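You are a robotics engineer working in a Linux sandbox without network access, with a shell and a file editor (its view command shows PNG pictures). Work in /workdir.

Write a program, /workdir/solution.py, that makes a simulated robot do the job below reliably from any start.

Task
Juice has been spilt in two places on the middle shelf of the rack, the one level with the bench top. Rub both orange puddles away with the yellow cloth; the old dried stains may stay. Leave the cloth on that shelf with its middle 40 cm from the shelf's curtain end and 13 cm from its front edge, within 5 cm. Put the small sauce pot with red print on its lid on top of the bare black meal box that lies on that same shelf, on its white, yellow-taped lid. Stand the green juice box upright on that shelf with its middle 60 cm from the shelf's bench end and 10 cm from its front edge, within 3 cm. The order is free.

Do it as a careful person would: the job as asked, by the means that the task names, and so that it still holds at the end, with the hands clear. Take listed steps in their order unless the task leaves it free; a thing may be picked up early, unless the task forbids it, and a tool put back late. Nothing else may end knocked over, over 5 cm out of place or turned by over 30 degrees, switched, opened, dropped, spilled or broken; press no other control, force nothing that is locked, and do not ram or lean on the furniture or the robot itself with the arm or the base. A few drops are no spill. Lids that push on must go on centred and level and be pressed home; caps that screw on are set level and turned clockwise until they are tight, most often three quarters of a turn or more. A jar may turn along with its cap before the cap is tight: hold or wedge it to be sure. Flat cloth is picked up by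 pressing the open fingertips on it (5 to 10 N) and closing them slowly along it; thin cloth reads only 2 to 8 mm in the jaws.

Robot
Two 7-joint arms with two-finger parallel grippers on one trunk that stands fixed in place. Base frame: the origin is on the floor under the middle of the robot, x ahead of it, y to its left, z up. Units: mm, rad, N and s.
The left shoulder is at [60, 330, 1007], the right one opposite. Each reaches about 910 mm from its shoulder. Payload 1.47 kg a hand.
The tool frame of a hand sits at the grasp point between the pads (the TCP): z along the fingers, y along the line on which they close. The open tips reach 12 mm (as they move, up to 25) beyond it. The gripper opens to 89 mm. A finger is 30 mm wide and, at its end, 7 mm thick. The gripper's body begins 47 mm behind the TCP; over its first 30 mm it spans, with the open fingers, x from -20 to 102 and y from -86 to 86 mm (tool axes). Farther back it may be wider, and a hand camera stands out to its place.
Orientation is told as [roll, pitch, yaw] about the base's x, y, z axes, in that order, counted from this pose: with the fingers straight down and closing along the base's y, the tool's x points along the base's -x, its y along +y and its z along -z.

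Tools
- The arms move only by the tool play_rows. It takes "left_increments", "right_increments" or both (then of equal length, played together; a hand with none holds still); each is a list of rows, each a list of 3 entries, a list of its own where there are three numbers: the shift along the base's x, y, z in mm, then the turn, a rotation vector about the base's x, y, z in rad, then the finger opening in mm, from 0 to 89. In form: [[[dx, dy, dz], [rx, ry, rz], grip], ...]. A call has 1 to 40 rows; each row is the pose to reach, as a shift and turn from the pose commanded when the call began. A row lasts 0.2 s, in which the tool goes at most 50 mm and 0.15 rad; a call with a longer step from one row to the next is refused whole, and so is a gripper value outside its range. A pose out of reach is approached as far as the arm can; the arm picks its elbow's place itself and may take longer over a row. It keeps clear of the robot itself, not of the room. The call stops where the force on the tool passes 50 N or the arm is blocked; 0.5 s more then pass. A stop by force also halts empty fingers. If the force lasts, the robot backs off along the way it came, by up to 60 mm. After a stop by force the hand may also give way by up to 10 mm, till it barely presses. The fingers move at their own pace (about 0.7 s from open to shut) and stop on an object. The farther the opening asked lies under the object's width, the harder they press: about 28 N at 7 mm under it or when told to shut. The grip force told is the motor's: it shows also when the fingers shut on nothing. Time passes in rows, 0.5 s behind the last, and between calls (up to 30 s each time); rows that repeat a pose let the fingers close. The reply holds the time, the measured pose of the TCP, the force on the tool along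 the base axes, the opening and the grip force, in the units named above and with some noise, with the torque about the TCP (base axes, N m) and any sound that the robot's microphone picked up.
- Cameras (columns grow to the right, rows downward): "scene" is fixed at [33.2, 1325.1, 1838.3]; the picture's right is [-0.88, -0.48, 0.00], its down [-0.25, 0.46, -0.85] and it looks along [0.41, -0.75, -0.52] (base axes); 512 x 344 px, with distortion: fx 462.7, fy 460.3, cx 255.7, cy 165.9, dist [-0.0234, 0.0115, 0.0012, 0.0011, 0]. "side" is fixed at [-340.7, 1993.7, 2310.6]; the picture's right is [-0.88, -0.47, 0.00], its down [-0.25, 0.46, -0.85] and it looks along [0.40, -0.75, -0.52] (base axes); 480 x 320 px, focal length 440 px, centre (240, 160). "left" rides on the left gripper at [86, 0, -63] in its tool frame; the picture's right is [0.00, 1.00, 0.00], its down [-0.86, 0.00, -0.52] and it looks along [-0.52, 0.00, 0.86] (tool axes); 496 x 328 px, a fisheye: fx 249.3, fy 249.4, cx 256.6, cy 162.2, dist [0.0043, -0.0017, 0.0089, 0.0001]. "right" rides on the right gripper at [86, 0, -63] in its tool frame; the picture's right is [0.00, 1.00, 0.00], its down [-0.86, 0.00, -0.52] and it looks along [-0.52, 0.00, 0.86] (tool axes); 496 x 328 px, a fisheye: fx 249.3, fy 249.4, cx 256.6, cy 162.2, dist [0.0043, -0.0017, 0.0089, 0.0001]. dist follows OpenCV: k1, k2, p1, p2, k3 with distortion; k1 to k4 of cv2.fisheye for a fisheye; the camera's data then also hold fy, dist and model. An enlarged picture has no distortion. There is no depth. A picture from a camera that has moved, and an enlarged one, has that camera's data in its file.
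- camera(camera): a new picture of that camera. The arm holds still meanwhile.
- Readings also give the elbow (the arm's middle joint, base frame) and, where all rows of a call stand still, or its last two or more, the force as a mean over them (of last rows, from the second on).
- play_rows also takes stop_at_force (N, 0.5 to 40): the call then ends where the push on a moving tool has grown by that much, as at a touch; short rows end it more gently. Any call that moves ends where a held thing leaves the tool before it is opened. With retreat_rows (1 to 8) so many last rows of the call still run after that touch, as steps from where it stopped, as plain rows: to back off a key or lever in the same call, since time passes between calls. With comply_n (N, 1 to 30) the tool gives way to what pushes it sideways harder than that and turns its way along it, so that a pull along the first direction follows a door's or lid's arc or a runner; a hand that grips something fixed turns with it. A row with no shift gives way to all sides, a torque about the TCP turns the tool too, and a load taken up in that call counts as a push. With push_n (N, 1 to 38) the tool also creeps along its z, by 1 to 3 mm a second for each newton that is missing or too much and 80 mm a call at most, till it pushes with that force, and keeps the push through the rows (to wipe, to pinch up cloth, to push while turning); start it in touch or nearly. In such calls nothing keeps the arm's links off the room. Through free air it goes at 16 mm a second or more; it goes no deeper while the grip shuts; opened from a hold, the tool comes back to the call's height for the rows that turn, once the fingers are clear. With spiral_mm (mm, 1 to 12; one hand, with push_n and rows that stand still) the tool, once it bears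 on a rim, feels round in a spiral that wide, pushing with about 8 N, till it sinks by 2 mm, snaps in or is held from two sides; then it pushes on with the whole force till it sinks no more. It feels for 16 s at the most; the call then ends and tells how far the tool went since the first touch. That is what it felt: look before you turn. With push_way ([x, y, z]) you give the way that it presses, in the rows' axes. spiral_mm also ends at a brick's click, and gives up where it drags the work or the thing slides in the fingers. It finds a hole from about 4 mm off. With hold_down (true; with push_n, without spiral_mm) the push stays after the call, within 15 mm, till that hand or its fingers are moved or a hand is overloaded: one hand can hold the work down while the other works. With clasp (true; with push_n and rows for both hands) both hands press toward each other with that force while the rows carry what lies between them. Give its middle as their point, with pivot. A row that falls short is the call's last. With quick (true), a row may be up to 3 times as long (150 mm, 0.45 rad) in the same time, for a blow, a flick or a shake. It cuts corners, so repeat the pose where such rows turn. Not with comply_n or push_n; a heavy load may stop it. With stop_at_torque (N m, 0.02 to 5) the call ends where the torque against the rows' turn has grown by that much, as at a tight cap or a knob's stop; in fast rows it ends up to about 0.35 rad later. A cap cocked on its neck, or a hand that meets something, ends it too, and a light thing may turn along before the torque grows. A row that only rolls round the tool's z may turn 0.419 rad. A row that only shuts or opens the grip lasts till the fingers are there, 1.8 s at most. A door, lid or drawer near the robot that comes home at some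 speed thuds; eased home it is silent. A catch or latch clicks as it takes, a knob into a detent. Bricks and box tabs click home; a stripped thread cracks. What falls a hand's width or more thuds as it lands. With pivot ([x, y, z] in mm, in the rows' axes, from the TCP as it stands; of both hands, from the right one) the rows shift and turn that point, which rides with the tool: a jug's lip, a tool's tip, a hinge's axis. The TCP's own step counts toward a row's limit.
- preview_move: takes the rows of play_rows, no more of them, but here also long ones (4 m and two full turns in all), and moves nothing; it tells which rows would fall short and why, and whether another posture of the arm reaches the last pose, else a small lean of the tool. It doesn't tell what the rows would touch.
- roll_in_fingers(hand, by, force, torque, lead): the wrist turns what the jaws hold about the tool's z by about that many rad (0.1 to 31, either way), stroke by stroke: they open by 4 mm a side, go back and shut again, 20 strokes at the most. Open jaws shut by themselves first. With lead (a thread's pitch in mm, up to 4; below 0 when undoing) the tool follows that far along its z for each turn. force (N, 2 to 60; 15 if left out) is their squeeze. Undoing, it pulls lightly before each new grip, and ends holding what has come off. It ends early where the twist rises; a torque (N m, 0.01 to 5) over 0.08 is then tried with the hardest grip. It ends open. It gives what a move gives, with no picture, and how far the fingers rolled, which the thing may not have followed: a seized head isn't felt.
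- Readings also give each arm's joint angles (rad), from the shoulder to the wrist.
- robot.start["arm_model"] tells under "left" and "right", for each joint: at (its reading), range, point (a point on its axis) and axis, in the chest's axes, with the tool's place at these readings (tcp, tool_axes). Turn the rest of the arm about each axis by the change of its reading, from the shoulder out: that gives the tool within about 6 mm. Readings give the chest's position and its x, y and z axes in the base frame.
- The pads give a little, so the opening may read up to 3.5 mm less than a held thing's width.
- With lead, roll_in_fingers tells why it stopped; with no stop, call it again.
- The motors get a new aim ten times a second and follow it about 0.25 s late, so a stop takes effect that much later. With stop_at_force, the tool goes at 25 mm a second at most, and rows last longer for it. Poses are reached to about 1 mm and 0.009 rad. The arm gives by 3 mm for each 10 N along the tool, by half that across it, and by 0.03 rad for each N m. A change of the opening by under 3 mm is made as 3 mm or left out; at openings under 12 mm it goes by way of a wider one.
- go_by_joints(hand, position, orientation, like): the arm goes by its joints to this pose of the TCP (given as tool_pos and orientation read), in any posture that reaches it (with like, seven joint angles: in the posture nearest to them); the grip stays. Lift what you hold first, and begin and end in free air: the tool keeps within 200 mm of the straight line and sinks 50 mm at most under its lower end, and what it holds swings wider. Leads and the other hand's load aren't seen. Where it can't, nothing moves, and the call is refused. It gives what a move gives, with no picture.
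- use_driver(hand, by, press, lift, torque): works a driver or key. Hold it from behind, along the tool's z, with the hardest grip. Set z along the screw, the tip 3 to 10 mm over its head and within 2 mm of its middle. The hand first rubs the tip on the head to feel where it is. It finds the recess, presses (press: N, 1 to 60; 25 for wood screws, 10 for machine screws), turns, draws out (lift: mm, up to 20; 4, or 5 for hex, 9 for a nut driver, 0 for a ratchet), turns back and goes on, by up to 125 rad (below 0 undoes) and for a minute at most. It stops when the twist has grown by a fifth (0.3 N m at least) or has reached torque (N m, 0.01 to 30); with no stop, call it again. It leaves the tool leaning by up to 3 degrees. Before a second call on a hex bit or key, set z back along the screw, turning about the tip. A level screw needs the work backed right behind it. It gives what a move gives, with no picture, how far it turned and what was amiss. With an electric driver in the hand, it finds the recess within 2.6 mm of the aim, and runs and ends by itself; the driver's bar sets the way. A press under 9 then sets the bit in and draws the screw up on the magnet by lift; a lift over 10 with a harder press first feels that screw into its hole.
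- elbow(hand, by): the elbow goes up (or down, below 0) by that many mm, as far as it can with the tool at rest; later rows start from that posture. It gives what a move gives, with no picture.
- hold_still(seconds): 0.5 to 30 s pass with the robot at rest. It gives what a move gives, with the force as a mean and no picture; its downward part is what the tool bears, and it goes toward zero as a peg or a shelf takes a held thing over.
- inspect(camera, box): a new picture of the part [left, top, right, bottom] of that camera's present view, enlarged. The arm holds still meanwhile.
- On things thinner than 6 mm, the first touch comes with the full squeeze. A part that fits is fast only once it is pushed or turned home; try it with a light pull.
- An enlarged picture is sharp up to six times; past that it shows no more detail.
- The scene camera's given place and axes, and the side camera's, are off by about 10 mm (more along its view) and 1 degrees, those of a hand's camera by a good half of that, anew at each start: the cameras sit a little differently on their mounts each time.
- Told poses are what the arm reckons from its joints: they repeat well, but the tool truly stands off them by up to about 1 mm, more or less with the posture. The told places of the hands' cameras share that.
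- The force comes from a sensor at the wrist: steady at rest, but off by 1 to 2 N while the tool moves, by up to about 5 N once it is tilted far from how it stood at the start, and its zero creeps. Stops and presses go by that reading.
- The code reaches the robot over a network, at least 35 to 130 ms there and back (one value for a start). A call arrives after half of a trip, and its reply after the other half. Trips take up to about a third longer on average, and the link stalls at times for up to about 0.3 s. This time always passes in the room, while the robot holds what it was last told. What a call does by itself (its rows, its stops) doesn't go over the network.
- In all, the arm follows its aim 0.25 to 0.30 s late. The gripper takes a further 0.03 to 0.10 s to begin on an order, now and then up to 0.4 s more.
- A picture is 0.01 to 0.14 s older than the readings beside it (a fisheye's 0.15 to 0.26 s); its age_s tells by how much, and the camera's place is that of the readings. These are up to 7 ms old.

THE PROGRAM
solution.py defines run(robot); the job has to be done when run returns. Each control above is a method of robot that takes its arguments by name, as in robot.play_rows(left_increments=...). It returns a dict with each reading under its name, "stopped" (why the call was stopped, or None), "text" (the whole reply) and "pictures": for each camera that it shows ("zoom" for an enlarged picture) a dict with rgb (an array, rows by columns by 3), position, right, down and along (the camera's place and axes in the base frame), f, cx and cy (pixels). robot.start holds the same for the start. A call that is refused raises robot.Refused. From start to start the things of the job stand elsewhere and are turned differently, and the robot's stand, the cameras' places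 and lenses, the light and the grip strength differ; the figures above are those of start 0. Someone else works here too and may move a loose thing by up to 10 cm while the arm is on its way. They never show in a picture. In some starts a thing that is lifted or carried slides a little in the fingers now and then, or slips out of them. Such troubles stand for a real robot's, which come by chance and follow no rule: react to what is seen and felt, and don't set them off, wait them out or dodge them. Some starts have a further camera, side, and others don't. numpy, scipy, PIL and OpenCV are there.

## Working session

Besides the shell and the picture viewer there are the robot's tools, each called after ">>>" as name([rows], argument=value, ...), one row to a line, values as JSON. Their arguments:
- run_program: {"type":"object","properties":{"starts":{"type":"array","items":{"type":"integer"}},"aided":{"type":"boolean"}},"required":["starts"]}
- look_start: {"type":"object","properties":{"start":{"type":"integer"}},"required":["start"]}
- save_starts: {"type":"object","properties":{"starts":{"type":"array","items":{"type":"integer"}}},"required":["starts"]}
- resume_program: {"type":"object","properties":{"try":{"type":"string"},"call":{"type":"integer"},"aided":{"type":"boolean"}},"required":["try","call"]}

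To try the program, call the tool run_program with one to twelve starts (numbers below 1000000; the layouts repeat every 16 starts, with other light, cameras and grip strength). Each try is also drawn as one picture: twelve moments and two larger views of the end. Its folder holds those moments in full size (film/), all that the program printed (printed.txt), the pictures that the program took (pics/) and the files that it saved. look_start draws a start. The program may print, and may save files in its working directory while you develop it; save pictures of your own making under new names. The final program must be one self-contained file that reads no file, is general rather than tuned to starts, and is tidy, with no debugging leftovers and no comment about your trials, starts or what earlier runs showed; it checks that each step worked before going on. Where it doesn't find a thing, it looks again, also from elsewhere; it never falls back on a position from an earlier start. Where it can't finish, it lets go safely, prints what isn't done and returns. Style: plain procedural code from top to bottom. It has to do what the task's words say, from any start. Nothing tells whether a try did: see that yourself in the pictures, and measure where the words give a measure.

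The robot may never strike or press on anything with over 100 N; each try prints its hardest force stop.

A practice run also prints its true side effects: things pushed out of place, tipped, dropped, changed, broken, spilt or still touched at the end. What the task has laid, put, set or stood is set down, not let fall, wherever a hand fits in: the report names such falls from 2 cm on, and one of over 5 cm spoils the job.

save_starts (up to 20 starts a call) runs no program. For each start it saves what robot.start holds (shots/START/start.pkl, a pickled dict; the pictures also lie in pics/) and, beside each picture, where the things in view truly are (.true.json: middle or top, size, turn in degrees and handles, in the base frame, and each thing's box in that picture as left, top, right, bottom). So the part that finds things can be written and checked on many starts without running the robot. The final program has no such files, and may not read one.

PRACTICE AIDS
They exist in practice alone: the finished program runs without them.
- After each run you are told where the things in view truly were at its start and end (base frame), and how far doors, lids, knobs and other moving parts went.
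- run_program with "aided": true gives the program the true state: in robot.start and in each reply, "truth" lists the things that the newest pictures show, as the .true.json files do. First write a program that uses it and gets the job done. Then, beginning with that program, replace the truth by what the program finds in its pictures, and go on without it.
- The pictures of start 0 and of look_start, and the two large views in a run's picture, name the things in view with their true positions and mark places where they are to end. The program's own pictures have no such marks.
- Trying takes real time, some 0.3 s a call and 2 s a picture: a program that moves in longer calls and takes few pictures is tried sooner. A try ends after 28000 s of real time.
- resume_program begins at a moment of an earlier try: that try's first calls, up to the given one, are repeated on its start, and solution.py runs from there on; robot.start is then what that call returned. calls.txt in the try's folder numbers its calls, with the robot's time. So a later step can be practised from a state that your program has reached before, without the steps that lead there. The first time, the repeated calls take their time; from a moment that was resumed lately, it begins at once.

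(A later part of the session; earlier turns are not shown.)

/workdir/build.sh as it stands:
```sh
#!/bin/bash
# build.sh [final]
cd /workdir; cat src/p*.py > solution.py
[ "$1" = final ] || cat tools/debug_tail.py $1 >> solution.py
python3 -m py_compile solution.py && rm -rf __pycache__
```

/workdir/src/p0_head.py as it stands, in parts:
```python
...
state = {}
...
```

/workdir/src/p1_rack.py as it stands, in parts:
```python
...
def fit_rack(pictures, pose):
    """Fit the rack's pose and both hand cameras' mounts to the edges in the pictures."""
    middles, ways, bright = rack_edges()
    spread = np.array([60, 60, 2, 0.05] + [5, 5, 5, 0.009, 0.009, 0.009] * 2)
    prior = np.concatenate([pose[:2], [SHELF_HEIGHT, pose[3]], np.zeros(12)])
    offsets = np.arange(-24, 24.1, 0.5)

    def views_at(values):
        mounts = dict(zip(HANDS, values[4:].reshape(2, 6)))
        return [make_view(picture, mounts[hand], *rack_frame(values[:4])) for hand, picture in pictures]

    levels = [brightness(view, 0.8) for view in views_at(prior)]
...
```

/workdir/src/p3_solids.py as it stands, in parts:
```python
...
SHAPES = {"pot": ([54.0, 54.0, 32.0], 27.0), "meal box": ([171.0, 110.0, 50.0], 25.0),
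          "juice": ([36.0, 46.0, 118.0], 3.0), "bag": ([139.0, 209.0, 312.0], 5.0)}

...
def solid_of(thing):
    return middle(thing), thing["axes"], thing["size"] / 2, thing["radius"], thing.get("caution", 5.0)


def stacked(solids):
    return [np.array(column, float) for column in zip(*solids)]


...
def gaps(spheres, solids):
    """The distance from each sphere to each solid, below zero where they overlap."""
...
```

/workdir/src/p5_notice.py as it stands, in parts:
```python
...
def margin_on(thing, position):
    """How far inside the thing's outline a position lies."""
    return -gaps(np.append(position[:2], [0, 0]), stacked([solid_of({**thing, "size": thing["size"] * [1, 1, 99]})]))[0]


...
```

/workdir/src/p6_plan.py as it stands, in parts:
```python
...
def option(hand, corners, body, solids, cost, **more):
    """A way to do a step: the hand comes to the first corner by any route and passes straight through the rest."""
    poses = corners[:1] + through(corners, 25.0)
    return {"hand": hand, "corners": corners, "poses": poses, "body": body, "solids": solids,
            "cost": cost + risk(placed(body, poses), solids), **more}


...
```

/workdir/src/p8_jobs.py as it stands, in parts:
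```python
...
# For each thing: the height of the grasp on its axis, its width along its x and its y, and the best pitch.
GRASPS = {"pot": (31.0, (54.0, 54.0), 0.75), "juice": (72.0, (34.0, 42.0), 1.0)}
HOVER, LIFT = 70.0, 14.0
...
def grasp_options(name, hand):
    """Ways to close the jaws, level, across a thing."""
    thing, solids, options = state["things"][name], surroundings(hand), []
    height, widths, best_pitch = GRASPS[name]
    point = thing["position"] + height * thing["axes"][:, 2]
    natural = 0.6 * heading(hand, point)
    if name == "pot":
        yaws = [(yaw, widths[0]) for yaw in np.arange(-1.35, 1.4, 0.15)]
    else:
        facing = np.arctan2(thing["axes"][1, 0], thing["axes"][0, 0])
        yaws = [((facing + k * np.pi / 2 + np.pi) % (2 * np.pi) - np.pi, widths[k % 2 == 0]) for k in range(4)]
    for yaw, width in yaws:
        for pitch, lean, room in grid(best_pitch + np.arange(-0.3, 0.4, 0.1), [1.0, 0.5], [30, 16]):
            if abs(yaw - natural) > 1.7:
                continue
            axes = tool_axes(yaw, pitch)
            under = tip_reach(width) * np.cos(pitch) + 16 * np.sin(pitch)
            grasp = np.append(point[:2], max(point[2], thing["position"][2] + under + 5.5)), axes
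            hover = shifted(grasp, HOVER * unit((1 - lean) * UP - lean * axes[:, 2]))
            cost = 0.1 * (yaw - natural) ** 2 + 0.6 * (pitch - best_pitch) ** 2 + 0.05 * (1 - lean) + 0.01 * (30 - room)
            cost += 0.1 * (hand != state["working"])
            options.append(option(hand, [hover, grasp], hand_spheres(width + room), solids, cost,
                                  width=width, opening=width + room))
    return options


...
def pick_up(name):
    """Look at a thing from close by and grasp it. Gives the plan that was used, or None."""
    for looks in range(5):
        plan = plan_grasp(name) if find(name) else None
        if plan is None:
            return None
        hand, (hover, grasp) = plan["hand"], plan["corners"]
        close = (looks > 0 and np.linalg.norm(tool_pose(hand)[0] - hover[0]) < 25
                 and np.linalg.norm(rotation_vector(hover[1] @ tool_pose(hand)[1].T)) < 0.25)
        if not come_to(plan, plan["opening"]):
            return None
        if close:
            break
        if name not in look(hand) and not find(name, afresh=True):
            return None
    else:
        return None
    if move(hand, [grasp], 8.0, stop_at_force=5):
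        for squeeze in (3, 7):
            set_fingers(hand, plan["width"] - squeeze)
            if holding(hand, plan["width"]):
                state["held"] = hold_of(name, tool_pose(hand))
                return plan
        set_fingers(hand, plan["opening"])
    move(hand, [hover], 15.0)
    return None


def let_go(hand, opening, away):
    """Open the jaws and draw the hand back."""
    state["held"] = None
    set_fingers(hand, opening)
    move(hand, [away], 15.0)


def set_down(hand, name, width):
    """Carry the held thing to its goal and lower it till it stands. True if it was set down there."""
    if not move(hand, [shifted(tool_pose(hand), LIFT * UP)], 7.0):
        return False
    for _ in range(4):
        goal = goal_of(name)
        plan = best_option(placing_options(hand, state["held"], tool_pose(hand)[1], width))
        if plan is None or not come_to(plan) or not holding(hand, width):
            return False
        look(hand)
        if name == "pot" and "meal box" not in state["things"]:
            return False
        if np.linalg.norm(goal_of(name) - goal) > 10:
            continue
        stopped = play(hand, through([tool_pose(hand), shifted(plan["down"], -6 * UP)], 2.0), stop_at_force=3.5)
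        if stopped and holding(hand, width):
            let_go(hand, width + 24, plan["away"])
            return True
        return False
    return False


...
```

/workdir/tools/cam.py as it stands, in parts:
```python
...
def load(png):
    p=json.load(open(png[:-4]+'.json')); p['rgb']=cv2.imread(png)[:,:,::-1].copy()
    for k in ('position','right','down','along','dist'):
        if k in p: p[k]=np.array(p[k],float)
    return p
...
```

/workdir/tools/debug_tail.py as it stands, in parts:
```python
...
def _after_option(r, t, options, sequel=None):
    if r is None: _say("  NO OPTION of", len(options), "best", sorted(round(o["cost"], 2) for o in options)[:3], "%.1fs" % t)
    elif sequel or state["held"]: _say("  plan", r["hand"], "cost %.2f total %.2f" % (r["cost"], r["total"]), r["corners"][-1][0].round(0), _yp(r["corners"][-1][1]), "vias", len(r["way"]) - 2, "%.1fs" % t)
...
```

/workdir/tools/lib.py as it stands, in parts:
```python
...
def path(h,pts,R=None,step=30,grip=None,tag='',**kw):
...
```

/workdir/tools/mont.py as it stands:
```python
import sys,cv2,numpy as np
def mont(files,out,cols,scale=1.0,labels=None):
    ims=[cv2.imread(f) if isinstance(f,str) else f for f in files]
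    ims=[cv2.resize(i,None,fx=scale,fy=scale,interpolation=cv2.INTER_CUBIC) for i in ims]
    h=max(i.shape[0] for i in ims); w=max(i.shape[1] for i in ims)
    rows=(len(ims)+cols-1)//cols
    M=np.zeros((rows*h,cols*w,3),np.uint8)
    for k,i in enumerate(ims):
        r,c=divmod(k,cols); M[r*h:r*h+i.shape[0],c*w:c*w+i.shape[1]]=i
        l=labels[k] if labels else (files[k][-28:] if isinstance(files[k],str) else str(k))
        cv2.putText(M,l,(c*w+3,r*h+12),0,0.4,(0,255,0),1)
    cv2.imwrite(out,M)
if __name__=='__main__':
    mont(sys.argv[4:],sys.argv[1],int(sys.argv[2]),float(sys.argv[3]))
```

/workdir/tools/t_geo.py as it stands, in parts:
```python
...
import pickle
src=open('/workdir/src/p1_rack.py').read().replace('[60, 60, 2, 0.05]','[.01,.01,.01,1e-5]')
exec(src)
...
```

>>> run_program(starts=[32], aided=true)

```text
start 32: the program ran to its end; ended at 474 s after 240 calls; force stops 0; side effects: none; picture: runs/009_start32/film.png
truly, at the start (base frame, mm): cleaning cloth middle [670.0, 449.0, 921.0], its own corners [[591.0, 517.0, 912.0], [588.0, 503.0, 918.0], [581.0, 504.0, 923.0], [600.0, 517.0, 930.0]], 29% lying open; middle rack shelf top [759.0, 250.0, 909.0], turned -90.0 degrees; chilli sauce pot middle [683.0, -247.0, 925.0], turned 129.0 degrees; taped box of rice middle [630.0, -10.0, 934.0], turned -90.0 degrees; juice box middle [750.0, 110.0, 968.0], turned -90.0 degrees; order slip middle [579.0, 428.0, 1456.0], its own corners [[550.0, 436.0, 1334.0], [550.0, 374.0, 1339.0], [626.0, 414.0, 1577.0], [625.0, 473.0, 1572.0]], 37% lying open; bag of order one middle [645.0, 42.0, 1481.0]; bag of order two middle [635.0, 352.0, 1474.0]; order slip middle [599.0, 144.0, 1479.0], its own corners [[554.0, 189.0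, 1351.0], [546.0, 127.0, 1358.0], [641.0, 106.0, 1605.0], [648.0, 162.0, 1593.0]], 44% lying open
truly, at the end (base frame, mm): cleaning cloth middle [687.0, 450.0, 923.0], its own corners [[615.0, 523.0, 912.0], [610.0, 508.0, 918.0], [602.0, 509.0, 924.0], [620.0, 526.0, 929.0]], 27% lying open; middle rack shelf top [759.0, 250.0, 909.0], turned -90.0 degrees; chilli sauce pot middle [635.0, -11.0, 976.0], turned 129.0 degrees; taped box of rice middle [630.0, -10.0, 934.0], turned -90.0 degrees; juice box middle [653.0, 245.0, 968.0], turned -94.0 degrees; lid middle [653.0, 245.0, 1025.0], turned -94.0 degrees; order slip middle [579.0, 428.0, 1456.0], its own corners [[550.0, 436.0, 1334.0], [550.0, 374.0, 1339.0], [626.0, 414.0, 1577.0], [625.0, 473.0, 1572.0]], 37% lying open; bag of order two middle [635.0, 352.0, 1474.0]
truly, parts that move: spray bottle trigger turns from 0 (shut) to 20 (open) degrees: -0 at the start, -0 to -0 on the way, -0 at the end
Not done: the pot on the meal box
```

```bash
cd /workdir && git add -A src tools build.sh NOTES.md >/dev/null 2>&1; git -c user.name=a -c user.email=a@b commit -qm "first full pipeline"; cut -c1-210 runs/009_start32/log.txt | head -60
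```

```text
  7.1   26 rack [758.8 247.7 911.6   0. ] support 0.85
 21.9   44    play r 9 [-35. 220. 219.] yaw 0.14 pitch 0.89 w 88.8 g 0 F [ 0.8  0.5 -0.1]  
 23.9   48    play r 6 [-35. 431. 221.] yaw 0.29 pitch 0.91 w 88.8 g 0 F [ 1.2  0.3 -0.1]  
 27.6   54    play r 13 [-199.   -9.  248.] yaw 0.00 pitch 0.65 w 88.8 g 0 F [0.9 0.9 0.9]  
 29.2   57    play l 5 [-36. 680. 221.] yaw -0.00 pitch 0.90 w 88.8 g 0 F [-3.1 -0.9 -0.6]  
 30.9   60    play l 5 [-34. 859. 220.] yaw 0.13 pitch 0.90 w 88.8 g 0 F [-2.6 -0.9 -1.2]  
 30.9   62 rack [759.3 248.3 911.3   0.2] support 0.83
 30.9   64   look#0 r mjpb m(79,341,0,90) j(200,460,0,1) p(129,106,0,0) b(299,139,0,-3) wet [1552]
 30.9   64     truth clean(121,801,10,yNone,tNone) chill(132,105,14,y129.0,t0) taped(80,342,23,y-90.0,t0) juice(200,462,57,y-90.0,t0)
 30.9   64   look#1 r mjpb m(81,344,0,90) j(202,466,0,3) p(129,106,0,0) b(299,139,0,-3) wet [4848, 2256]
 30.9   64     truth clean(121,801,10,yNone,tNone) chill(132,105,14,y129.0,t0) taped(80,342,23,y-90.0,t0) juice(200,462,57,y-90.0,t0)
 30.9   65   look#2 l mjc m(81,344,0,90) j(200,461,0,-4) p(129,106,0,0) b(299,139,0,-3) c(121,800,0,7) wet [4736, 3504]
 30.9   65     truth clean(121,801,10,yNone,tNone) chill(132,105,14,y129.0,t0) taped(80,342,23,y-90.0,t0) juice(200,462,57,y-90.0,t0)
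 30.9   66   look#3 l c m(81,344,0,90) j(200,461,0,-4) p(129,106,0,0) b(299,139,0,-3) c(119,800,0,6) wet [4784, 3360, 112]
 30.9   66     truth clean(121,801,10,yNone,tNone) chill(132,105,14,y129.0,t0) taped(80,342,23,y-90.0,t0) juice(200,462,57,y-90.0,t0)
 30.9   66 >transfer pot
 30.9   66 >pick_up pot
 30.9   68   plan left cost 0.07 total 0.38 [129. 106.  32.] yaw -0.75 pitch 0.85 vias 1 0.8s
 43.3   84    play l 22 [ 90. 142.  78.] yaw -0.75 pitch 0.85 w 84.0 g 0 F [-2.7 -0.6 -0.9]  
 43.3   86   look#4 l pb m(81,344,0,90) j(200,461,0,-4) p(159,153,0,0) b(292,136,0,-2) c(119,800,0,6) wet [4784, 3360, 112]
 43.3   86     truth clean(121,801,10,yNone,tNone) chill(164,156,14,y127.0,t0) taped(80,342,23,y-90.0,t0) juice(200,462,57,y-90.0,t0)
 43.3   87   plan left cost 0.05 total 0.13 [159. 153.  32.] yaw -0.30 pitch 0.75 vias 0 0.1s
 47.4   92    play l 5 [114. 168.  85.] yaw -0.30 pitch 0.75 w 84.0 g 0 F [-2.2 -0.5 -0.8]  
 47.4   94   look#5 l mpb m(81,344,0,90) j(200,461,0,-4) p(162,155,0,0) b(294,136,0,1) c(119,800,0,6) wet [4784, 3360, 112]
 47.4   94     truth clean(121,801,10,yNone,tNone) chill(164,156,14,y127.0,t0) taped(80,342,23,y-90.0,t0) juice(200,462,57,y-90.0,t0)
 47.4   95   plan left cost 0.06 total 0.12 [162. 155.  32.] yaw -0.30 pitch 0.75 vias 0 0.0s
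 50.5   98    play l 1 [116. 169.  83.] yaw -0.30 pitch 0.75 w 84.0 g 0 F [-2.4 -0.7 -0.7]  
 53.9  104    play l 9 [162. 155.  33.] yaw -0.30 pitch 0.75 w 84.0 g 0 F [-2.5 -0.6 -0.4] ['stop_at_force'] 
 55.1  106    play l 1 [162. 155.  32.] yaw -0.30 pitch 0.75 w 52.8 g 4 F [-2.  -0.5 -0.3]  
 55.9  108    play l 1 [162. 155.  32.] yaw -0.30 pitch 0.75 w 51.6 g 15 F [-2.4 -0.5 -0.3]  
 55.9  108 <pick_up True
 55.9  108 >set_down left pot 54.0
 56.9  110    play l 2 [162. 155.  47.] yaw -0.30 pitch 0.75 w 51.6 g 15 F [-2.3 -0.7 -1.3]  
 56.9  110   plan left cost 0.06 total 0.15 [ 82. 344.  96.] yaw -0.32 pitch 0.75 vias 2 0.1s
 60.9  119    play l 16 [ 81. 345.  96.] yaw -0.32 pitch 0.75 w 51.6 g 15 F [-2.6 -0.7 -1. ]  
 60.9  120   look#6 l mjb m(81,344,0,90) j(200,461,0,-4) p(81,345,64,-1) b(294,136,0,1) c(119,800,0,6) wet [4832, 3360, 112]
 60.9  120     truth clean(121,801,10,yNone,tNone) chill(84,343,72,y128.0,t1) taped(80,342,23,y-90.0,t0) juice(200,462,57,y-90.0,t0)
 63.4  125    play l 10 [ 82. 344.  89.] yaw -0.32 pitch 0.75 w 51.6 g 15 F [-2.4 -0.8 -0.9] ['stop_at_force'] stopped in row 7 (left hand): the force on the tool changed by as much as was asked; the commanded 
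 64.6  127    play l 1 [ 82. 344.  89.] yaw -0.32 pitch 0.75 w 77.6 g 0 F [-2.2 -0.5 -0.8]  
 66.2  130    play l 5 [ 47. 355. 142.] yaw -0.32 pitch 0.75 w 77.6 g 0 F [-2.  -0.7 -0.8]  
 66.2  130 <set_down True
 68.0  133    play l 5 [-89. 345. 221.] yaw -0.27 pitch 0.91 w 88.4 g 0 F [-2.7 -0.6 -1. ]  
 68.0  134   look#7 l mjpb m(81,344,0,90) j(198,461,0,1) p(77,345,56,-1) b(294,136,0,1) c(119,800,0,6) wet [4624, 3360, 112]
 68.0  134     truth clean(121,801,10,yNone,tNone) chill(84,343,65,y128.0,t0) taped(80,342,23,y-90.0,t0) juice(200,462,57,y-90.0,t0)
 68.0  134 <transfer False
 68.0  134 >transfer pot
 68.0  134 >pick_up pot
 68.0  136   plan left cost 0.07 total 0.18 [ 77. 344.  89.] yaw -0.30 pitch 0.75 vias 0 0.2s
 71.7  140    play l 5 [ 32. 359. 140.] yaw -0.31 pitch 0.75 w 83.6 g 0 F [-2.1 -0.5 -0.5]  
 71.7  142   look#8 l mjpb m(81,344,0,90) j(200,463,0,1) p(82,344,56,-1) b(294,136,0,1) c(119,800,0,6) wet [4656, 3360, 112]
 71.7  142     truth clean(121,801,10,yNone,tNone) chill(84,343,65,y128.0,t0) taped(80,342,23,y-90.0,t0) juice(200,462,57,y-90.0,t0)
 71.7  143   plan left cost 0.07 total 0.14 [ 82. 344.  89.] yaw -0.30 pitch 0.75 vias 0 0.1s
 74.7  147    play l 1 [ 37. 358. 139.] yaw -0.30 pitch 0.75 w 83.6 g 0 F [-2.1 -0.7 -0.8]  
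 78.1  155    play l 9 [ 82. 344.  89.] yaw -0.29 pitch 0.75 w 83.6 g 0 F [-2.1 -0.7 -0.8] ['stop_at_force'] 
 79.1  157    play l 1 [ 82. 344.  89.] yaw -0.29 pitch 0.75 w 52.8 g 5 F [-2.3 -0.5 -0.8]  
 79.1  157 <pick_up True
 79.1  157 >set_down left pot 54.0
 80.1  159    play l 2 [ 81. 343. 103.] yaw -0.30 pitch 0.75 w 52.8 g 4 F [-2.  -0.7 -1.5]  
 80.1  159   plan left cost 0.06 total 0.06 [ 81. 344.  97.] yaw -0.32 pitch 0.75 vias 0 0.0s
 80.9  161    play l 1 [ 81. 344.  97.] yaw -0.32 pitch 0.75 w 52.8 g 4 F [-2.1 -0.5 -1.3]  bash: git: command not found
```

View /workdir/runs/009_start32/film.png

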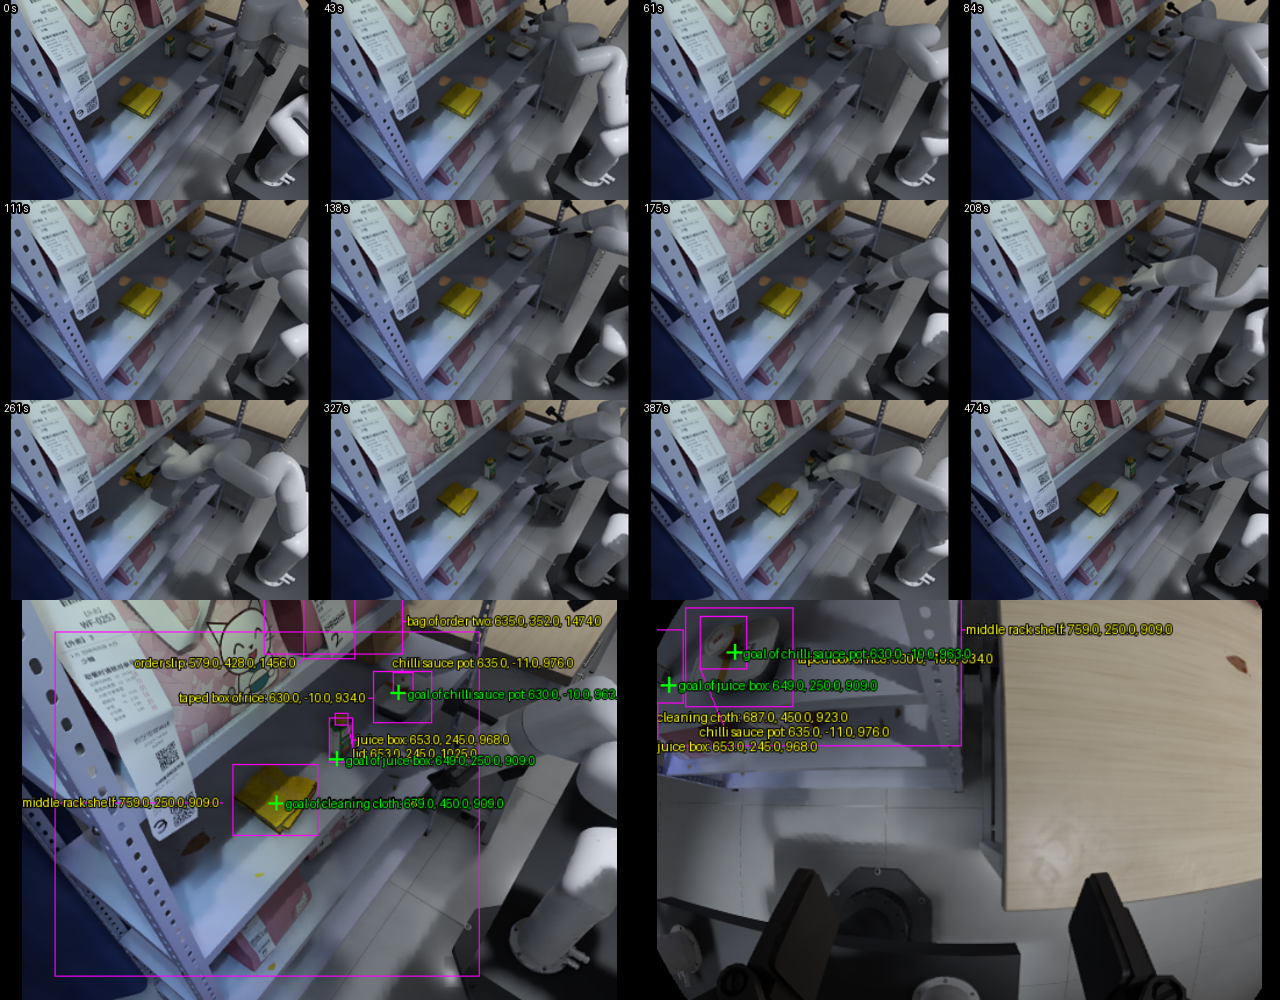

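```bash
cd /workdir && grep -n '^.\{10\} [<>]\|NO OPT' runs/009_start32/log.txt | cut -c1-70 | awk 'NR>18' | grep -v "pick_up\|set_down" | head -40; awk '/>wipe/{f=1} f&&n<48{if($0!~/truth/){print;n++}}' runs/009_start32/log.txt | cut -c1-175
```

```text
194:236.9  441 >wipe
195:236.9  441 >pinch_cloth
203:252.7  531 <pinch_cloth True
214:278.0  765 <wipe False
215:278.0  765 >transfer juice
239:304.1  813 <transfer False
257:333.4  862 >transfer pot
274:354.4  897 <transfer False
275:354.4  897 >transfer pot
292:374.2  930 <transfer False
293:374.2  930 >transfer pot
310:393.3  961 <transfer False
320:399.4  973 >transfer pot
337:421.5 1008 <transfer False
338:421.5 1008 >transfer pot
355:443.6 1044 <transfer False
356:443.6 1044 >transfer pot
373:463.8 1077 <transfer False
236.9  441 >wipe
236.9  441 >pinch_cloth
236.9  441   plan left cost 0.09 total 0.16 [119. 799.  55.] yaw 0.00 pitch 0.55 vias 0 0.1s
240.6  446    play l 6 [ 80. 799. 150.] yaw 0.01 pitch 0.55 w 88.8 g 0 F [-1.2 -0.3 -1.3]  
240.6  448   look#48 l c m(79,343,0,90) j(200,462,0,-3) b(295,141,0,-1) c(119,798,0,5) wet [5040, 3264, 224]
243.7  452    play l 5 [119. 800.  56.] yaw 0.00 pitch 0.55 w 88.8 g 0 F [-1.2 -0.6 -1.2]  
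245.9  462    play l 8 [120. 800.  31.] yaw -0.01 pitch 0.55 w 88.8 g 0 F [-1.5 -0.5  2.3] ['stop_at_force'] stopped in row 7 (left hand): the force on the tool changed by as 
247.3  472    play l 4 [120. 799.  28.] yaw -0.00 pitch 0.56 w 89.2 g 0 F [-2.4 -0.9  6.5] ['push_n'] 
252.7  531 <pinch_cloth True
269.1  727    play l 76 [133. 802.  38.] yaw 0.01 pitch 0.56 w 17.6 g 23 F [ 1.9 -0.9  8.6] ['push_n'] 
269.9  736    play l 1 [132. 802.  38.] yaw 0.01 pitch 0.55 w 17.6 g 23 F [ 1.1 -1.1  4.8]  
272.2  754    play l 1 [132. 802.  40.] yaw 0.01 pitch 0.55 w 88.8 g 0 F [-1.  -0.6 -1.2]  
273.8  757    play l 5 [115. 802.  99.] yaw 0.00 pitch 0.54 w 88.8 g 0 F [-1.1 -0.9 -1.5]  
275.8  760    play l 6 [-37. 802. 221.] yaw 0.10 pitch 0.90 w 88.8 g 0 F [-2.2 -0.8 -1.7]  
275.8  761   look#49 l jc m(79,343,0,90) j(200,462,0,-3) b(295,141,0,-1) c(133,804,0,7) wet [112]
278.0  764    play l 4 [ 72. 758. 219.] yaw 0.05 pitch 0.90 w 88.8 g 0 F [-2.2 -0.6 -2. ]  
278.0  765   look#50 l jc m(79,343,0,90) j(200,462,0,-3) b(295,141,0,-1) c(133,803,0,4) wet [80]
278.0  765 <wipe False
278.0  765 >transfer juice
278.0  765 >pick_up juice
278.0  765   plan left cost 0.09 total 0.20 [200. 462.  72.] yaw -0.05 pitch 1.00 vias 0 0.1s
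282.1  770    play l 9 [141. 466. 110.] yaw -0.05 pitch 1.00 w 72.0 g 0 F [-2.9 -0.7 -1.7]  
282.1  771   look#51 l mj m(79,343,0,90) j(199,462,0,-1) b(295,141,0,-1) c(133,803,0,4) wet [80]
282.1  771   plan left cost 0.09 total 0.10 [199. 462.  72.] yaw -0.01 pitch 1.00 vias 0 0.1s
284.5  774    play l 1 [140. 463. 110.] yaw -0.01 pitch 1.00 w 72.0 g 0 F [-2.6 -0.7 -1.6]  
287.9  778    play l 9 [199. 463.  72.] yaw -0.01 pitch 1.00 w 72.0 g 0 F [-2.6 -0.3 -1.7] ['stop_at_force'] 
289.4  781    play l 1 [199. 462.  72.] yaw -0.01 pitch 1.00 w 44.4 g 16 F [-2.7 -1.  -1.7]  
289.4  781 <pick_up True
289.4  781 >set_down left juice 42.0
290.4  783    play l 2 [199. 463.  86.] yaw -0.01 pitch 1.00 w 44.4 g 17 F [-2.6 -1.  -3.8]  
290.4  783   plan left cost 0.00 total 0.06 [100. 600.  86.] yaw -0.08 pitch 1.00 vias 0 0.0s
293.2  790    play l 10 [100. 600.  85.] yaw -0.08 pitch 1.00 w 44.4 g 17 F [-2.8 -0.6 -3.8]  
293.2  792   look#52 l  m(79,343,0,90) j(100,600,14,-5) b(295,141,0,-1) c(133,803,0,4) wet [80]
297.1  800    play l 10 [101. 600.  71.] yaw -0.08 pitch 1.00 w 44.4 g 17 F [-2.9 -0.9 -1.8] ['stop_at_force'] stopped in row 10 (left hand): the force on the tool changed by 
298.1  802    play l 1 [101. 600.  71.] yaw -0.08 pitch 1.00 w 66.0 g 0 F [-2.7 -1.  -1.7]  
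299.8  804    play l 5 [ 53. 603. 124.] yaw -0.09 pitch 1.00 w 66.0 g 0 F [-2.3 -1.2 -1.9]  
299.8  804 <set_down True
304.1  811    play l 8 [ -1. 643. 221.] yaw -0.35 pitch 0.90 w 88.8 g 0 F [-2.8 -0.8 -0.9]  
304.1  813   look#53 l j m(79,343,0,90) j(103,600,-0,-6) b(295,141,0,-1) c(133,803,0,4) wet [80]
304.1  813 <transfer False
307.2  817    play l 2 [-54. 666. 220.] yaw -0.35 pitch 0.90 w 88.8 g 0 F [-2.1 -1.  -1.1]  
307.2  819   look#54 l jc m(79,343,0,90) j(100,600,-0,-9) b(295,141,0,-1) c(134,805,0,3) wet [80]
312.3  827    play l 10 [-199.  713.  248.] yaw 0.01 pitch 0.65 w 88.8 g 0 F [-1.2 -0.9 -1.3]  
319.8  837    play r 12 [-89. 345. 220.] yaw 0.25 pitch 0.90 w 88.8 g 0 F [0.7 1.  0. ]  
319.8  839   look#55 r jb m(79,343,0,90) j(100,600,-0,-9) b(295,141,0,-1) c(134,805,0,3) wet [80]
322.9  843    play r 5 [-59. 248. 220.] yaw 0.68 pitch 0.90 w 88.8 g 0 F [1.6 0.1 0.5]  
322.9  845   look#56 r jb m(79,343,0,90) j(104,592,-0,-23) b(295,141,0,-1) c(134,805,0,3) wet [80]
326.7  849    play r 9 [-59. 440. 220.] yaw -0.17 pitch 0.90 w 88.8 g 0 F [0.5 1.1 0.4]  
```

```bash
cd /workdir && cat > tools/shots.py <<'EOF'
# python3 tools/shots.py RUN idx,idx,.. cols scale  -> v/a.png (pictures of log.txt's look#)
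import sys,glob,pickle,cv2,numpy as np
sys.path.insert(0,'/workdir/tools')
from mont import mont
ims=[];lab=[]
for spec in sys.argv[1].split('+'):
    run,idx=spec.split(':')
    S=pickle.load(open(sorted(glob.glob('/workdir/runs/*'+run))[-1]+'/shots.pkl','rb'))
    for i in eval('['+idx+']'):
        im=S[i][1]['rgb'][...,::-1]; ims.append(cv2.convertScaleAbs(im,alpha=min(2.5,105/im.mean()))); lab.append('%s #%d'%(run,i))
mont(ims,'/workdir/v/a.png',int(sys.argv[2]),float(sys.argv[3]),lab)
EOF
python3 tools/shots.py 009_start32:6,7,49,50,51,52 3 1.15
```

```text
(no output)
```

View /workdir/v/a.png

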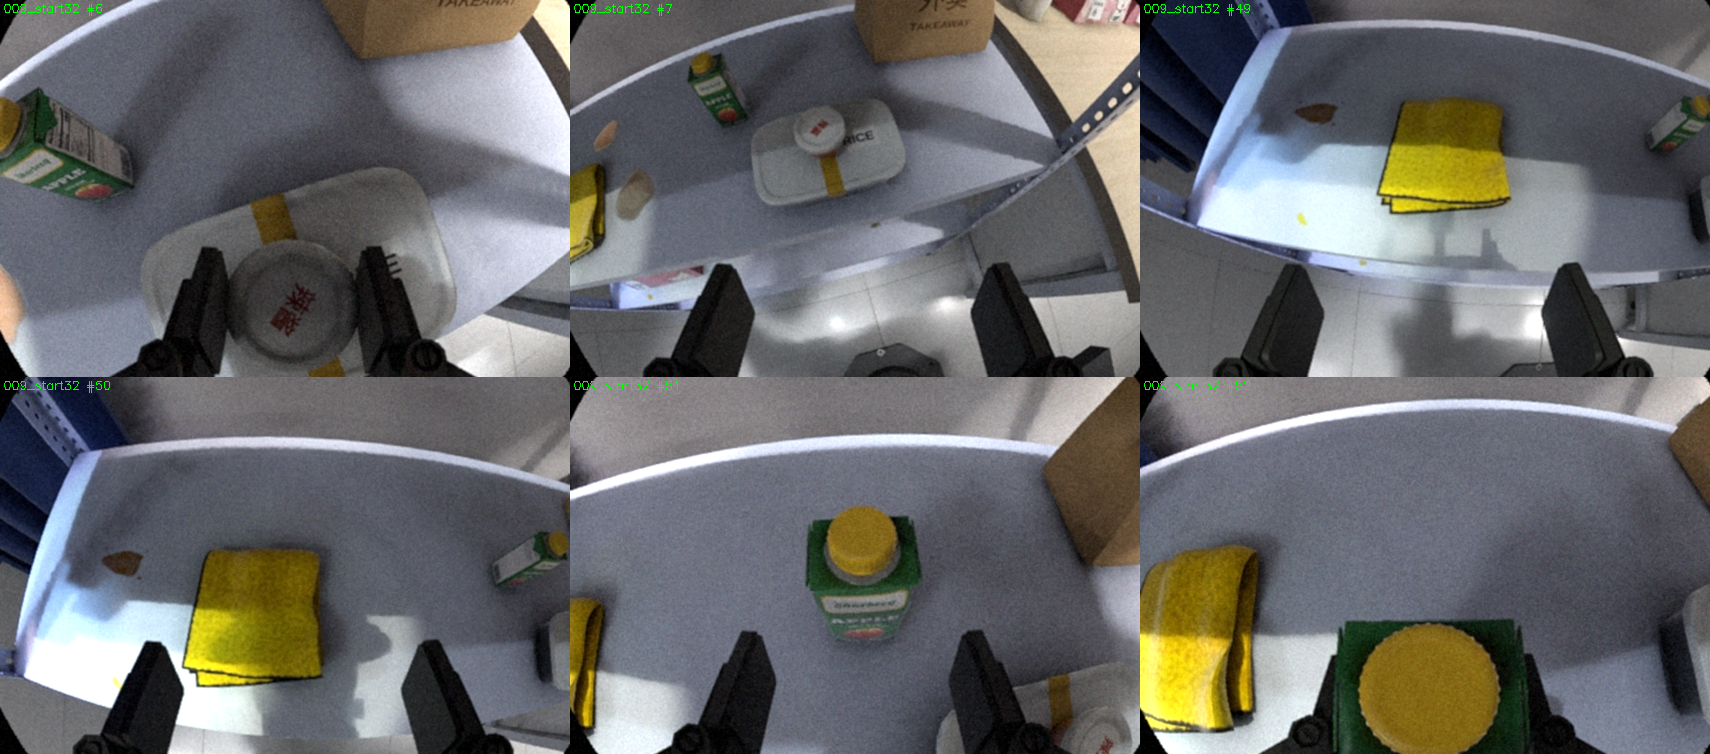

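```bash
cd /workdir && mkdir -p bak && cp -r src bak/009 && python3 - <<'EOF'
def sub(f,a,b):
    s=open(f).read(); assert a in s,(f,a); open(f,'w').write(s.replace(a,b))
sub('src/p5_notice.py','''    return -gaps(np.append(position[:2], [0, 0]), stacked([solid_of({**thing, "size": thing["size"] * [1, 1, 99]})]))[0]''',
'''    beyond = np.abs((position - thing["position"]) @ thing["axes"])[:2] - thing["size"][:2] / 2 + thing["radius"]
    return thing["radius"] - np.linalg.norm(np.maximum(beyond, 0)) - min(beyond.max(), 0)''')
sub('src/p8_jobs.py','(34.0, 42.0)','(38.0, 48.0)')
sub('src/p3_solids.py','[36.0, 46.0, 118.0]','[38.0, 48.0, 118.0]')
sub('src/p8_jobs.py','for squeeze in (3, 7):','for squeeze in (7.5, 11):')
sub('src/p8_jobs.py','''            cost += 0.1 * (hand != state["working"])
            options.append(option(hand, [hover, grasp]''','''            cost += 0.4 * natural ** 2 + 0.05 * (hand != state["working"])
            options.append(option(hand, [hover, grasp]''')
sub('src/p8_jobs.py','''            let_go(hand, width + 24, plan["away"])
''','''            let_go(hand, width + 24, plan["away"])
            state["things"][name]["position"][2] = goal[2]
''')
sub('src/p1_rack.py','[60, 60, 2, 0.05]','[60, 60, 1, 0.05]')
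EOF
./build.sh; cat > tools/brief.py <<'EOF'
# brief.py RUN  -> short story of each try
import sys,glob,re
for d in sorted(glob.glob('/workdir/runs/'+sys.argv[1]+'*'),key=lambda s:int(s.split('start')[1])):
    try: L=open(d+'/log.txt').read().split('\n')
    except Exception: continue
    out=[];looks=0
    for l in L:
        b=l[11:].strip() if len(l)>11 else ''
        b=l.split(None,2)[2] if len(l.split())>2 else ''
        if b.startswith('look#'): looks+=1
        if b.startswith('>transfer') or b.startswith('>wipe'): out.append('|'+b.split()[-1].strip('>')+'#%d'%looks)
        elif b.startswith('NO OPTION'): out.append('NOOPT')
        elif b.startswith('<') and b.split()[0] in('<pick_up','<set_down','<pinch_cloth') and 'False' in b: out.append(b.split()[0][1:].upper()+'-FAIL')
        elif b.startswith('plan'):
            t=float(b.split()[5])
            if t>.6: out.append('cost%.2f'%t)
        elif b.startswith('play') and 'stopped' in b and 'changed by as much' not in b: out.append('STOP['+b[b.index('stopped'):][:90]+']')
        elif b.startswith('END'): out.append('END t=%s real=%s looks=%d'%(l.split()[0],l.split()[1],looks))
    print(d.split('/')[-1],'L%d'%(int(d.split('start')[1])%16),' '.join(out),open(d+'/printed.txt').read()[-200:].strip())
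EOF
```

```text
(no output)
```

>>> run_program(starts=[37,41,42,38,36,43], aided=true)

```text
start 37: the program ran to its end; ended at 160 s after 65 calls; force stops 0; side effects: none; picture: runs/010_start37/film.png
truly, at the start (base frame, mm): cleaning cloth middle [670.0, 449.0, 921.0], its own corners [[591.0, 517.0, 912.0], [588.0, 503.0, 918.0], [581.0, 504.0, 923.0], [600.0, 517.0, 930.0]], 29% lying open; middle rack shelf top [759.0, 250.0, 909.0], turned -90.0 degrees; chilli sauce pot middle [727.0, -150.0, 925.0], turned -96.0 degrees; taped box of rice middle [608.0, -148.0, 934.0], turned 75.0 degrees; juice box middle [750.0, 110.0, 968.0], turned -90.0 degrees; order slip middle [599.0, 144.0, 1479.0], its own corners [[554.0, 189.0, 1351.0], [546.0, 127.0, 1358.0], [641.0, 106.0, 1605.0], [648.0, 162.0, 1593.0]], 44% lying open; order slip middle [579.0, 428.0, 1456.0], its own corners [[550.0, 436.0, 1334.0], [550.0, 374.0, 1339.0], [626.0, 414.0, 1577.0], [625.0, 473.0, 1572.0]], 37% lying open; lid middle [750.0, 110.0, 1025.0], turned -90.0 degrees; bag of order two middle [635.0, 352.0, 1474.0]; bag of order one middle [645.0, 42.0, 1481.0]
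truly, at the end (base frame, mm): cleaning cloth middle [684.0, 449.0, 923.0], its own corners [[615.0, 521.0, 912.0], [609.0, 509.0, 917.0], [600.0, 508.0, 923.0], [619.0, 524.0, 929.0]], 25% lying open; middle rack shelf top [759.0, 250.0, 909.0], turned -90.0 degrees; chilli sauce pot middle [606.0, -147.0, 976.0], turned -77.0 degrees; taped box of rice middle [608.0, -148.0, 934.0], turned 75.0 degrees; juice box middle [654.0, 247.0, 968.0], turned -96.0 degrees; lid middle [654.0, 247.0, 1025.0], turned -96.0 degrees; order slip middle [579.0, 428.0, 1456.0], its own corners [[550.0, 436.0, 1334.0], [550.0, 374.0, 1339.0], [626.0, 414.0, 1577.0], [625.0, 473.0, 1572.0]], 37% lying open; bag of order two middle [635.0, 352.0, 1474.0]

start 41: the program ran to its end; ended at 254 s after 80 calls; force stops 0; side effects: none; picture: runs/010_start41/film.png
truly, at the start (base frame, mm): cleaning cloth middle [720.0, 400.0, 921.0], its own corners [[641.0, 467.0, 912.0], [638.0, 453.0, 918.0], [630.0, 454.0, 923.0], [650.0, 468.0, 930.0]], 29% lying open; middle rack shelf top [809.0, 200.0, 909.0], turned -90.0 degrees; chilli sauce pot middle [923.0, 135.0, 925.0], turned 5.0 degrees; taped box of rice middle [705.0, -126.0, 934.0], turned 95.0 degrees; juice box middle [800.0, 60.0, 968.0], turned -90.0 degrees; order slip middle [629.0, 379.0, 1456.0], its own corners [[600.0, 386.0, 1334.0], [600.0, 324.0, 1339.0], [676.0, 364.0, 1577.0], [675.0, 423.0, 1572.0]], 37% lying open; order slip middle [649.0, 94.0, 1479.0], its own corners [[604.0, 139.0, 1351.0], [596.0, 77.0, 1358.0], [691.0, 56.0, 1605.0], [698.0, 112.0, 1593.0]], 44% lying open; bag of order two middle [685.0, 302.0, 1474.0]
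truly, at the end (base frame, mm): cleaning cloth middle [733.0, 401.0, 923.0], its own corners [[661.0, 474.0, 912.0], [656.0, 461.0, 918.0], [649.0, 462.0, 924.0], [669.0, 474.0, 930.0]], 25% lying open; middle rack shelf top [809.0, 200.0, 909.0], turned -90.0 degrees; chilli sauce pot middle [932.0, 50.0, 925.0], turned 4.0 degrees; taped box of rice middle [705.0, -126.0, 934.0], turned 95.0 degrees; juice box middle [698.0, 198.0, 968.0], turned -90.0 degrees; lid middle [698.0, 198.0, 1025.0], turned -90.0 degrees; order slip middle [629.0, 379.0, 1456.0], its own corners [[600.0, 386.0, 1334.0], [600.0, 324.0, 1339.0], [676.0, 364.0, 1577.0], [675.0, 423.0, 1572.0]], 37% lying open
Not done: the pot on the meal box

start 42: the program ran to its end; ended at 161 s after 65 calls; force stops 0; side effects: none; picture: runs/010_start42/film.png
truly, at the start (base frame, mm): cleaning cloth middle [620.0, 400.0, 921.0], its own corners [[541.0, 467.0, 912.0], [538.0, 453.0, 918.0], [530.0, 454.0, 923.0], [550.0, 468.0, 930.0]], 29% lying open; middle rack shelf top [709.0, 200.0, 909.0], turned -90.0 degrees; chilli sauce pot middle [840.0, -85.0, 925.0], turned -119.0 degrees; taped box of rice middle [608.0, -181.0, 934.0], turned 68.0 degrees; juice box middle [700.0, 60.0, 968.0], turned -90.0 degrees; bag of order one middle [595.0, -7.0, 1481.0]; lid middle [700.0, 60.0, 1025.0], turned -90.0 degrees; order slip middle [529.0, 379.0, 1456.0], its own corners [[500.0, 386.0, 1334.0], [500.0, 324.0, 1339.0], [576.0, 364.0, 1577.0], [575.0, 423.0, 1572.0]], 37% lying open; order slip middle [549.0, 94.0, 1479.0], its own corners [[504.0, 139.0, 1351.0], [496.0, 77.0, 1358.0], [591.0, 56.0, 1605.0], [598.0, 112.0, 1593.0]], 44% lying open; bag of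 order two middle [585.0, 302.0, 1474.0]; order label middle [763.0, -301.0, 1106.0], its own corners [[741.0, -264.0, 1069.0], [757.0, -340.0, 1069.0], [781.0, -340.0, 1144.0], [778.0, -262.0, 1144.0]], 59% lying open
truly, at the end (base frame, mm): cleaning cloth middle [637.0, 403.0, 922.0], its own corners [[566.0, 476.0, 912.0], [561.0, 462.0, 918.0], [553.0, 463.0, 923.0], [571.0, 478.0, 929.0]], 27% lying open; middle rack shelf top [709.0, 200.0, 909.0], turned -90.0 degrees; chilli sauce pot middle [606.0, -178.0, 976.0], turned -76.0 degrees; taped box of rice middle [608.0, -181.0, 934.0], turned 68.0 degrees; juice box middle [601.0, 199.0, 968.0], turned -100.0 degrees; lid middle [601.0, 199.0, 1025.0], turned -100.0 degrees; order slip middle [529.0, 379.0, 1456.0], its own corners [[500.0, 386.0, 1334.0], [500.0, 324.0, 1339.0], [576.0, 364.0, 1577.0], [575.0, 423.0, 1572.0]], 37% lying open; bag of order two middle [585.0, 302.0, 1474.0]; order label middle [763.0, -301.0, 1106.0], its own corners [[741.0, -264.0, 1069.0], [757.0, -340.0, 1069.0], [781.0, -340.0, 1144.0], [778.0, -262.0, 1144.0]], 59% lying open; bag of order three middle [574.0, 609.0, 1476.0]

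start 38: the program ran to its end; ended at 182 s after 67 calls; force stops 0; side effects: none; picture: runs/010_start38/film.png
truly, at the start (base frame, mm): cleaning cloth middle [620.0, 499.0, 921.0], its own corners [[541.0, 567.0, 912.0], [538.0, 553.0, 918.0], [531.0, 554.0, 923.0], [550.0, 567.0, 930.0]], 29% lying open; middle rack shelf top [709.0, 300.0, 909.0], turned -90.0 degrees; chilli sauce pot middle [753.0, 26.0, 925.0], turned -145.0 degrees; taped box of rice middle [558.0, 157.0, 934.0], turned 91.0 degrees; juice box middle [700.0, 160.0, 968.0], turned -90.0 degrees; order slip middle [529.0, 478.0, 1456.0], its own corners [[500.0, 486.0, 1334.0], [500.0, 424.0, 1339.0], [576.0, 464.0, 1577.0], [575.0, 523.0, 1572.0]], 37% lying open; bag of order one middle [595.0, 92.0, 1481.0]; bag of order two middle [585.0, 402.0, 1474.0]; order slip middle [549.0, 194.0, 1479.0], its own corners [[504.0, 239.0, 1351.0], [496.0, 177.0, 1358.0], [591.0, 156.0, 1605.0], [598.0, 212.0, 1593.0]], 44% lying open; lid middle [700.0, 160.0, 1025.0], turned -90.0 degrees
truly, at the end (base frame, mm): cleaning cloth middle [634.0, 502.0, 923.0], its own corners [[560.0, 572.0, 912.0], [556.0, 557.0, 918.0], [547.0, 558.0, 924.0], [566.0, 576.0, 929.0]], 26% lying open; middle rack shelf top [709.0, 300.0, 909.0], turned -90.0 degrees; chilli sauce pot middle [558.0, 159.0, 976.0], turned -130.0 degrees; taped box of rice middle [558.0, 157.0, 934.0], turned 91.0 degrees; juice box middle [601.0, 301.0, 968.0], turned -29.0 degrees; lid middle [601.0, 301.0, 1025.0], turned -29.0 degrees; order slip middle [529.0, 478.0, 1456.0], its own corners [[500.0, 486.0, 1334.0], [500.0, 424.0, 1339.0], [576.0, 464.0, 1577.0], [575.0, 523.0, 1572.0]], 37%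 lying open; bag of order two middle [585.0, 402.0, 1474.0]; order slip middle [549.0, 194.0, 1479.0], its own corners [[504.0, 239.0, 1351.0], [496.0, 177.0, 1358.0], [591.0, 156.0, 1605.0], [598.0, 212.0, 1593.0]], 44% lying open; order label middle [763.0, -202.0, 1106.0], its own corners [[741.0, -164.0, 1069.0], [757.0, -240.0, 1069.0], [781.0, -240.0, 1144.0], [778.0, -162.0, 1144.0]], 59% lying open

start 36: the program ran to its end; ended at 196 s after 88 calls; force stops 0; side effects: none; picture: runs/010_start36/film.png
truly, at the start (base frame, mm): cleaning cloth middle [620.0, 199.0, 921.0], its own corners [[541.0, 267.0, 912.0], [538.0, 253.0, 918.0], [530.0, 254.0, 923.0], [550.0, 267.0, 930.0]], 29% lying open; middle rack shelf top [709.0, 0.0, 909.0], turned -90.0 degrees; chilli sauce pot middle [863.0, -102.0, 925.0], turned -128.0 degrees; taped box of rice middle [656.0, -267.0, 934.0], turned -20.0 degrees; juice box middle [700.0, -140.0, 968.0], turned -90.0 degrees; order slip middle [529.0, 178.0, 1456.0], its own corners [[500.0, 186.0, 1334.0], [500.0, 124.0, 1339.0], [576.0, 164.0, 1577.0], [575.0, 223.0, 1572.0]], 37% lying open; order slip middle [549.0, -106.0, 1479.0], its own corners [[504.0, -61.0, 1351.0], [496.0, -123.0, 1358.0], [591.0, -144.0, 1605.0], [598.0, -88.0, 1593.0]], 44% lying open; bag of order one middle [595.0, -208.0, 1481.0]; lid middle [700.0, -140.0, 1025.0], turned -90.0 degrees; bag of order two middle [585.0, 102.0, 1474.0]; bag of order three middle [574.0, 409.0, 1476.0]; order slip middle [520.0, 512.0, 1421.0], its own corners [[497.0, 549.0, 1272.0], [496.0, 490.0, 1259.0], [566.0, 480.0, 1578.0], [567.0, 546.0, 1577.0]], 27% lying open
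truly, at the end (base frame, mm): cleaning cloth middle [634.0, 201.0, 924.0], its own corners [[567.0, 275.0, 912.0], [560.0, 262.0, 917.0], [551.0, 261.0, 923.0], [571.0, 277.0, 929.0]], 25% lying open; middle rack shelf top [709.0, 0.0, 909.0], turned -90.0 degrees; chilli sauce pot middle [657.0, -265.0, 976.0], turned -131.0 degrees; taped box of rice middle [656.0, -267.0, 934.0], turned -20.0 degrees; juice box middle [598.0, 0.0, 968.0], turned -101.0 degrees; order slip middle [520.0, 512.0, 1421.0], its own corners [[497.0, 549.0, 1272.0], [496.0, 490.0, 1259.0], [566.0, 480.0, 1578.0], [567.0, 546.0, 1577.0]], 27% lying open; bag of order three middle [574.0, 409.0, 1476.0]; order slip middle [529.0, 178.0, 1456.0], its own corners [[500.0, 186.0, 1334.0], [500.0, 124.0, 1339.0], [576.0, 164.0, 1577.0], [575.0, 223.0, 1572.0]], 37% lying open; bag of order one middle [595.0, -208.0, 1481.0]; order label middle [763.0, -502.0, 1106.0], its own corners [[740.0, -464.0, 1069.0], [757.0, -540.0, 1069.0], [781.0, -540.0, 1144.0], [778.0, -462.0, 1144.0]], 59% lying open; order slip middle [549.0, -106.0, 1479.0], its own corners [[504.0, -61.0, 1351.0], [496.0, -123.0, 1358.0], [591.0, -144.0, 1605.0], [598.0, -88.0, 1593.0]], 44% lying open

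start 43: the program ran to its end; ended at 161 s after 70 calls; force stops 0; side effects: none; picture: runs/010_start43/film.png
truly, at the start (base frame, mm): cleaning cloth middle [670.0, 350.0, 921.0], its own corners [[591.0, 417.0, 912.0], [588.0, 403.0, 918.0], [580.0, 404.0, 923.0], [600.0, 418.0, 930.0]], 29% lying open; middle rack shelf top [759.0, 150.0, 909.0], turned -90.0 degrees; chilli sauce pot middle [848.0, -145.0, 925.0], turned 46.0 degrees; taped box of rice middle [644.0, -243.0, 934.0], turned -117.0 degrees; juice box middle [750.0, 10.0, 968.0], turned -90.0 degrees; order slip middle [579.0, 329.0, 1456.0], its own corners [[550.0, 336.0, 1334.0], [550.0, 274.0, 1339.0], [626.0, 314.0, 1577.0], [625.0, 373.0, 1572.0]], 37% lying open; bag of order one middle [645.0, -57.0, 1481.0]; order slip middle [599.0, 44.0, 1479.0], its own corners [[554.0, 89.0, 1351.0], [546.0, 27.0, 1358.0], [641.0, 6.0, 1605.0], [648.0, 62.0, 1593.0]], 44% lying open; bag of order two middle [635.0, 252.0, 1474.0]; lid middle [750.0, 10.0, 1025.0], turned -90.0 degrees
truly, at the end (base frame, mm): cleaning cloth middle [684.0, 353.0, 923.0], its own corners [[615.0, 425.0, 912.0], [609.0, 413.0, 917.0], [600.0, 413.0, 923.0], [619.0, 429.0, 929.0]], 26% lying open; middle rack shelf top [759.0, 150.0, 909.0], turned -90.0 degrees; chilli sauce pot middle [646.0, -239.0, 976.0], turned 77.0 degrees; taped box of rice middle [644.0, -243.0, 934.0], turned -116.0 degrees; juice box middle [649.0, 151.0, 968.0], turned -101.0 degrees; order slip middle [579.0, 329.0, 1456.0], its own corners [[550.0, 336.0, 1334.0], [550.0, 274.0, 1339.0], [626.0, 314.0, 1577.0], [625.0, 373.0, 1572.0]], 37% lying open; lid middle [649.0, 151.0, 1025.0], turned -101.0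 degrees; bag of order two middle [635.0, 252.0, 1474.0]
```

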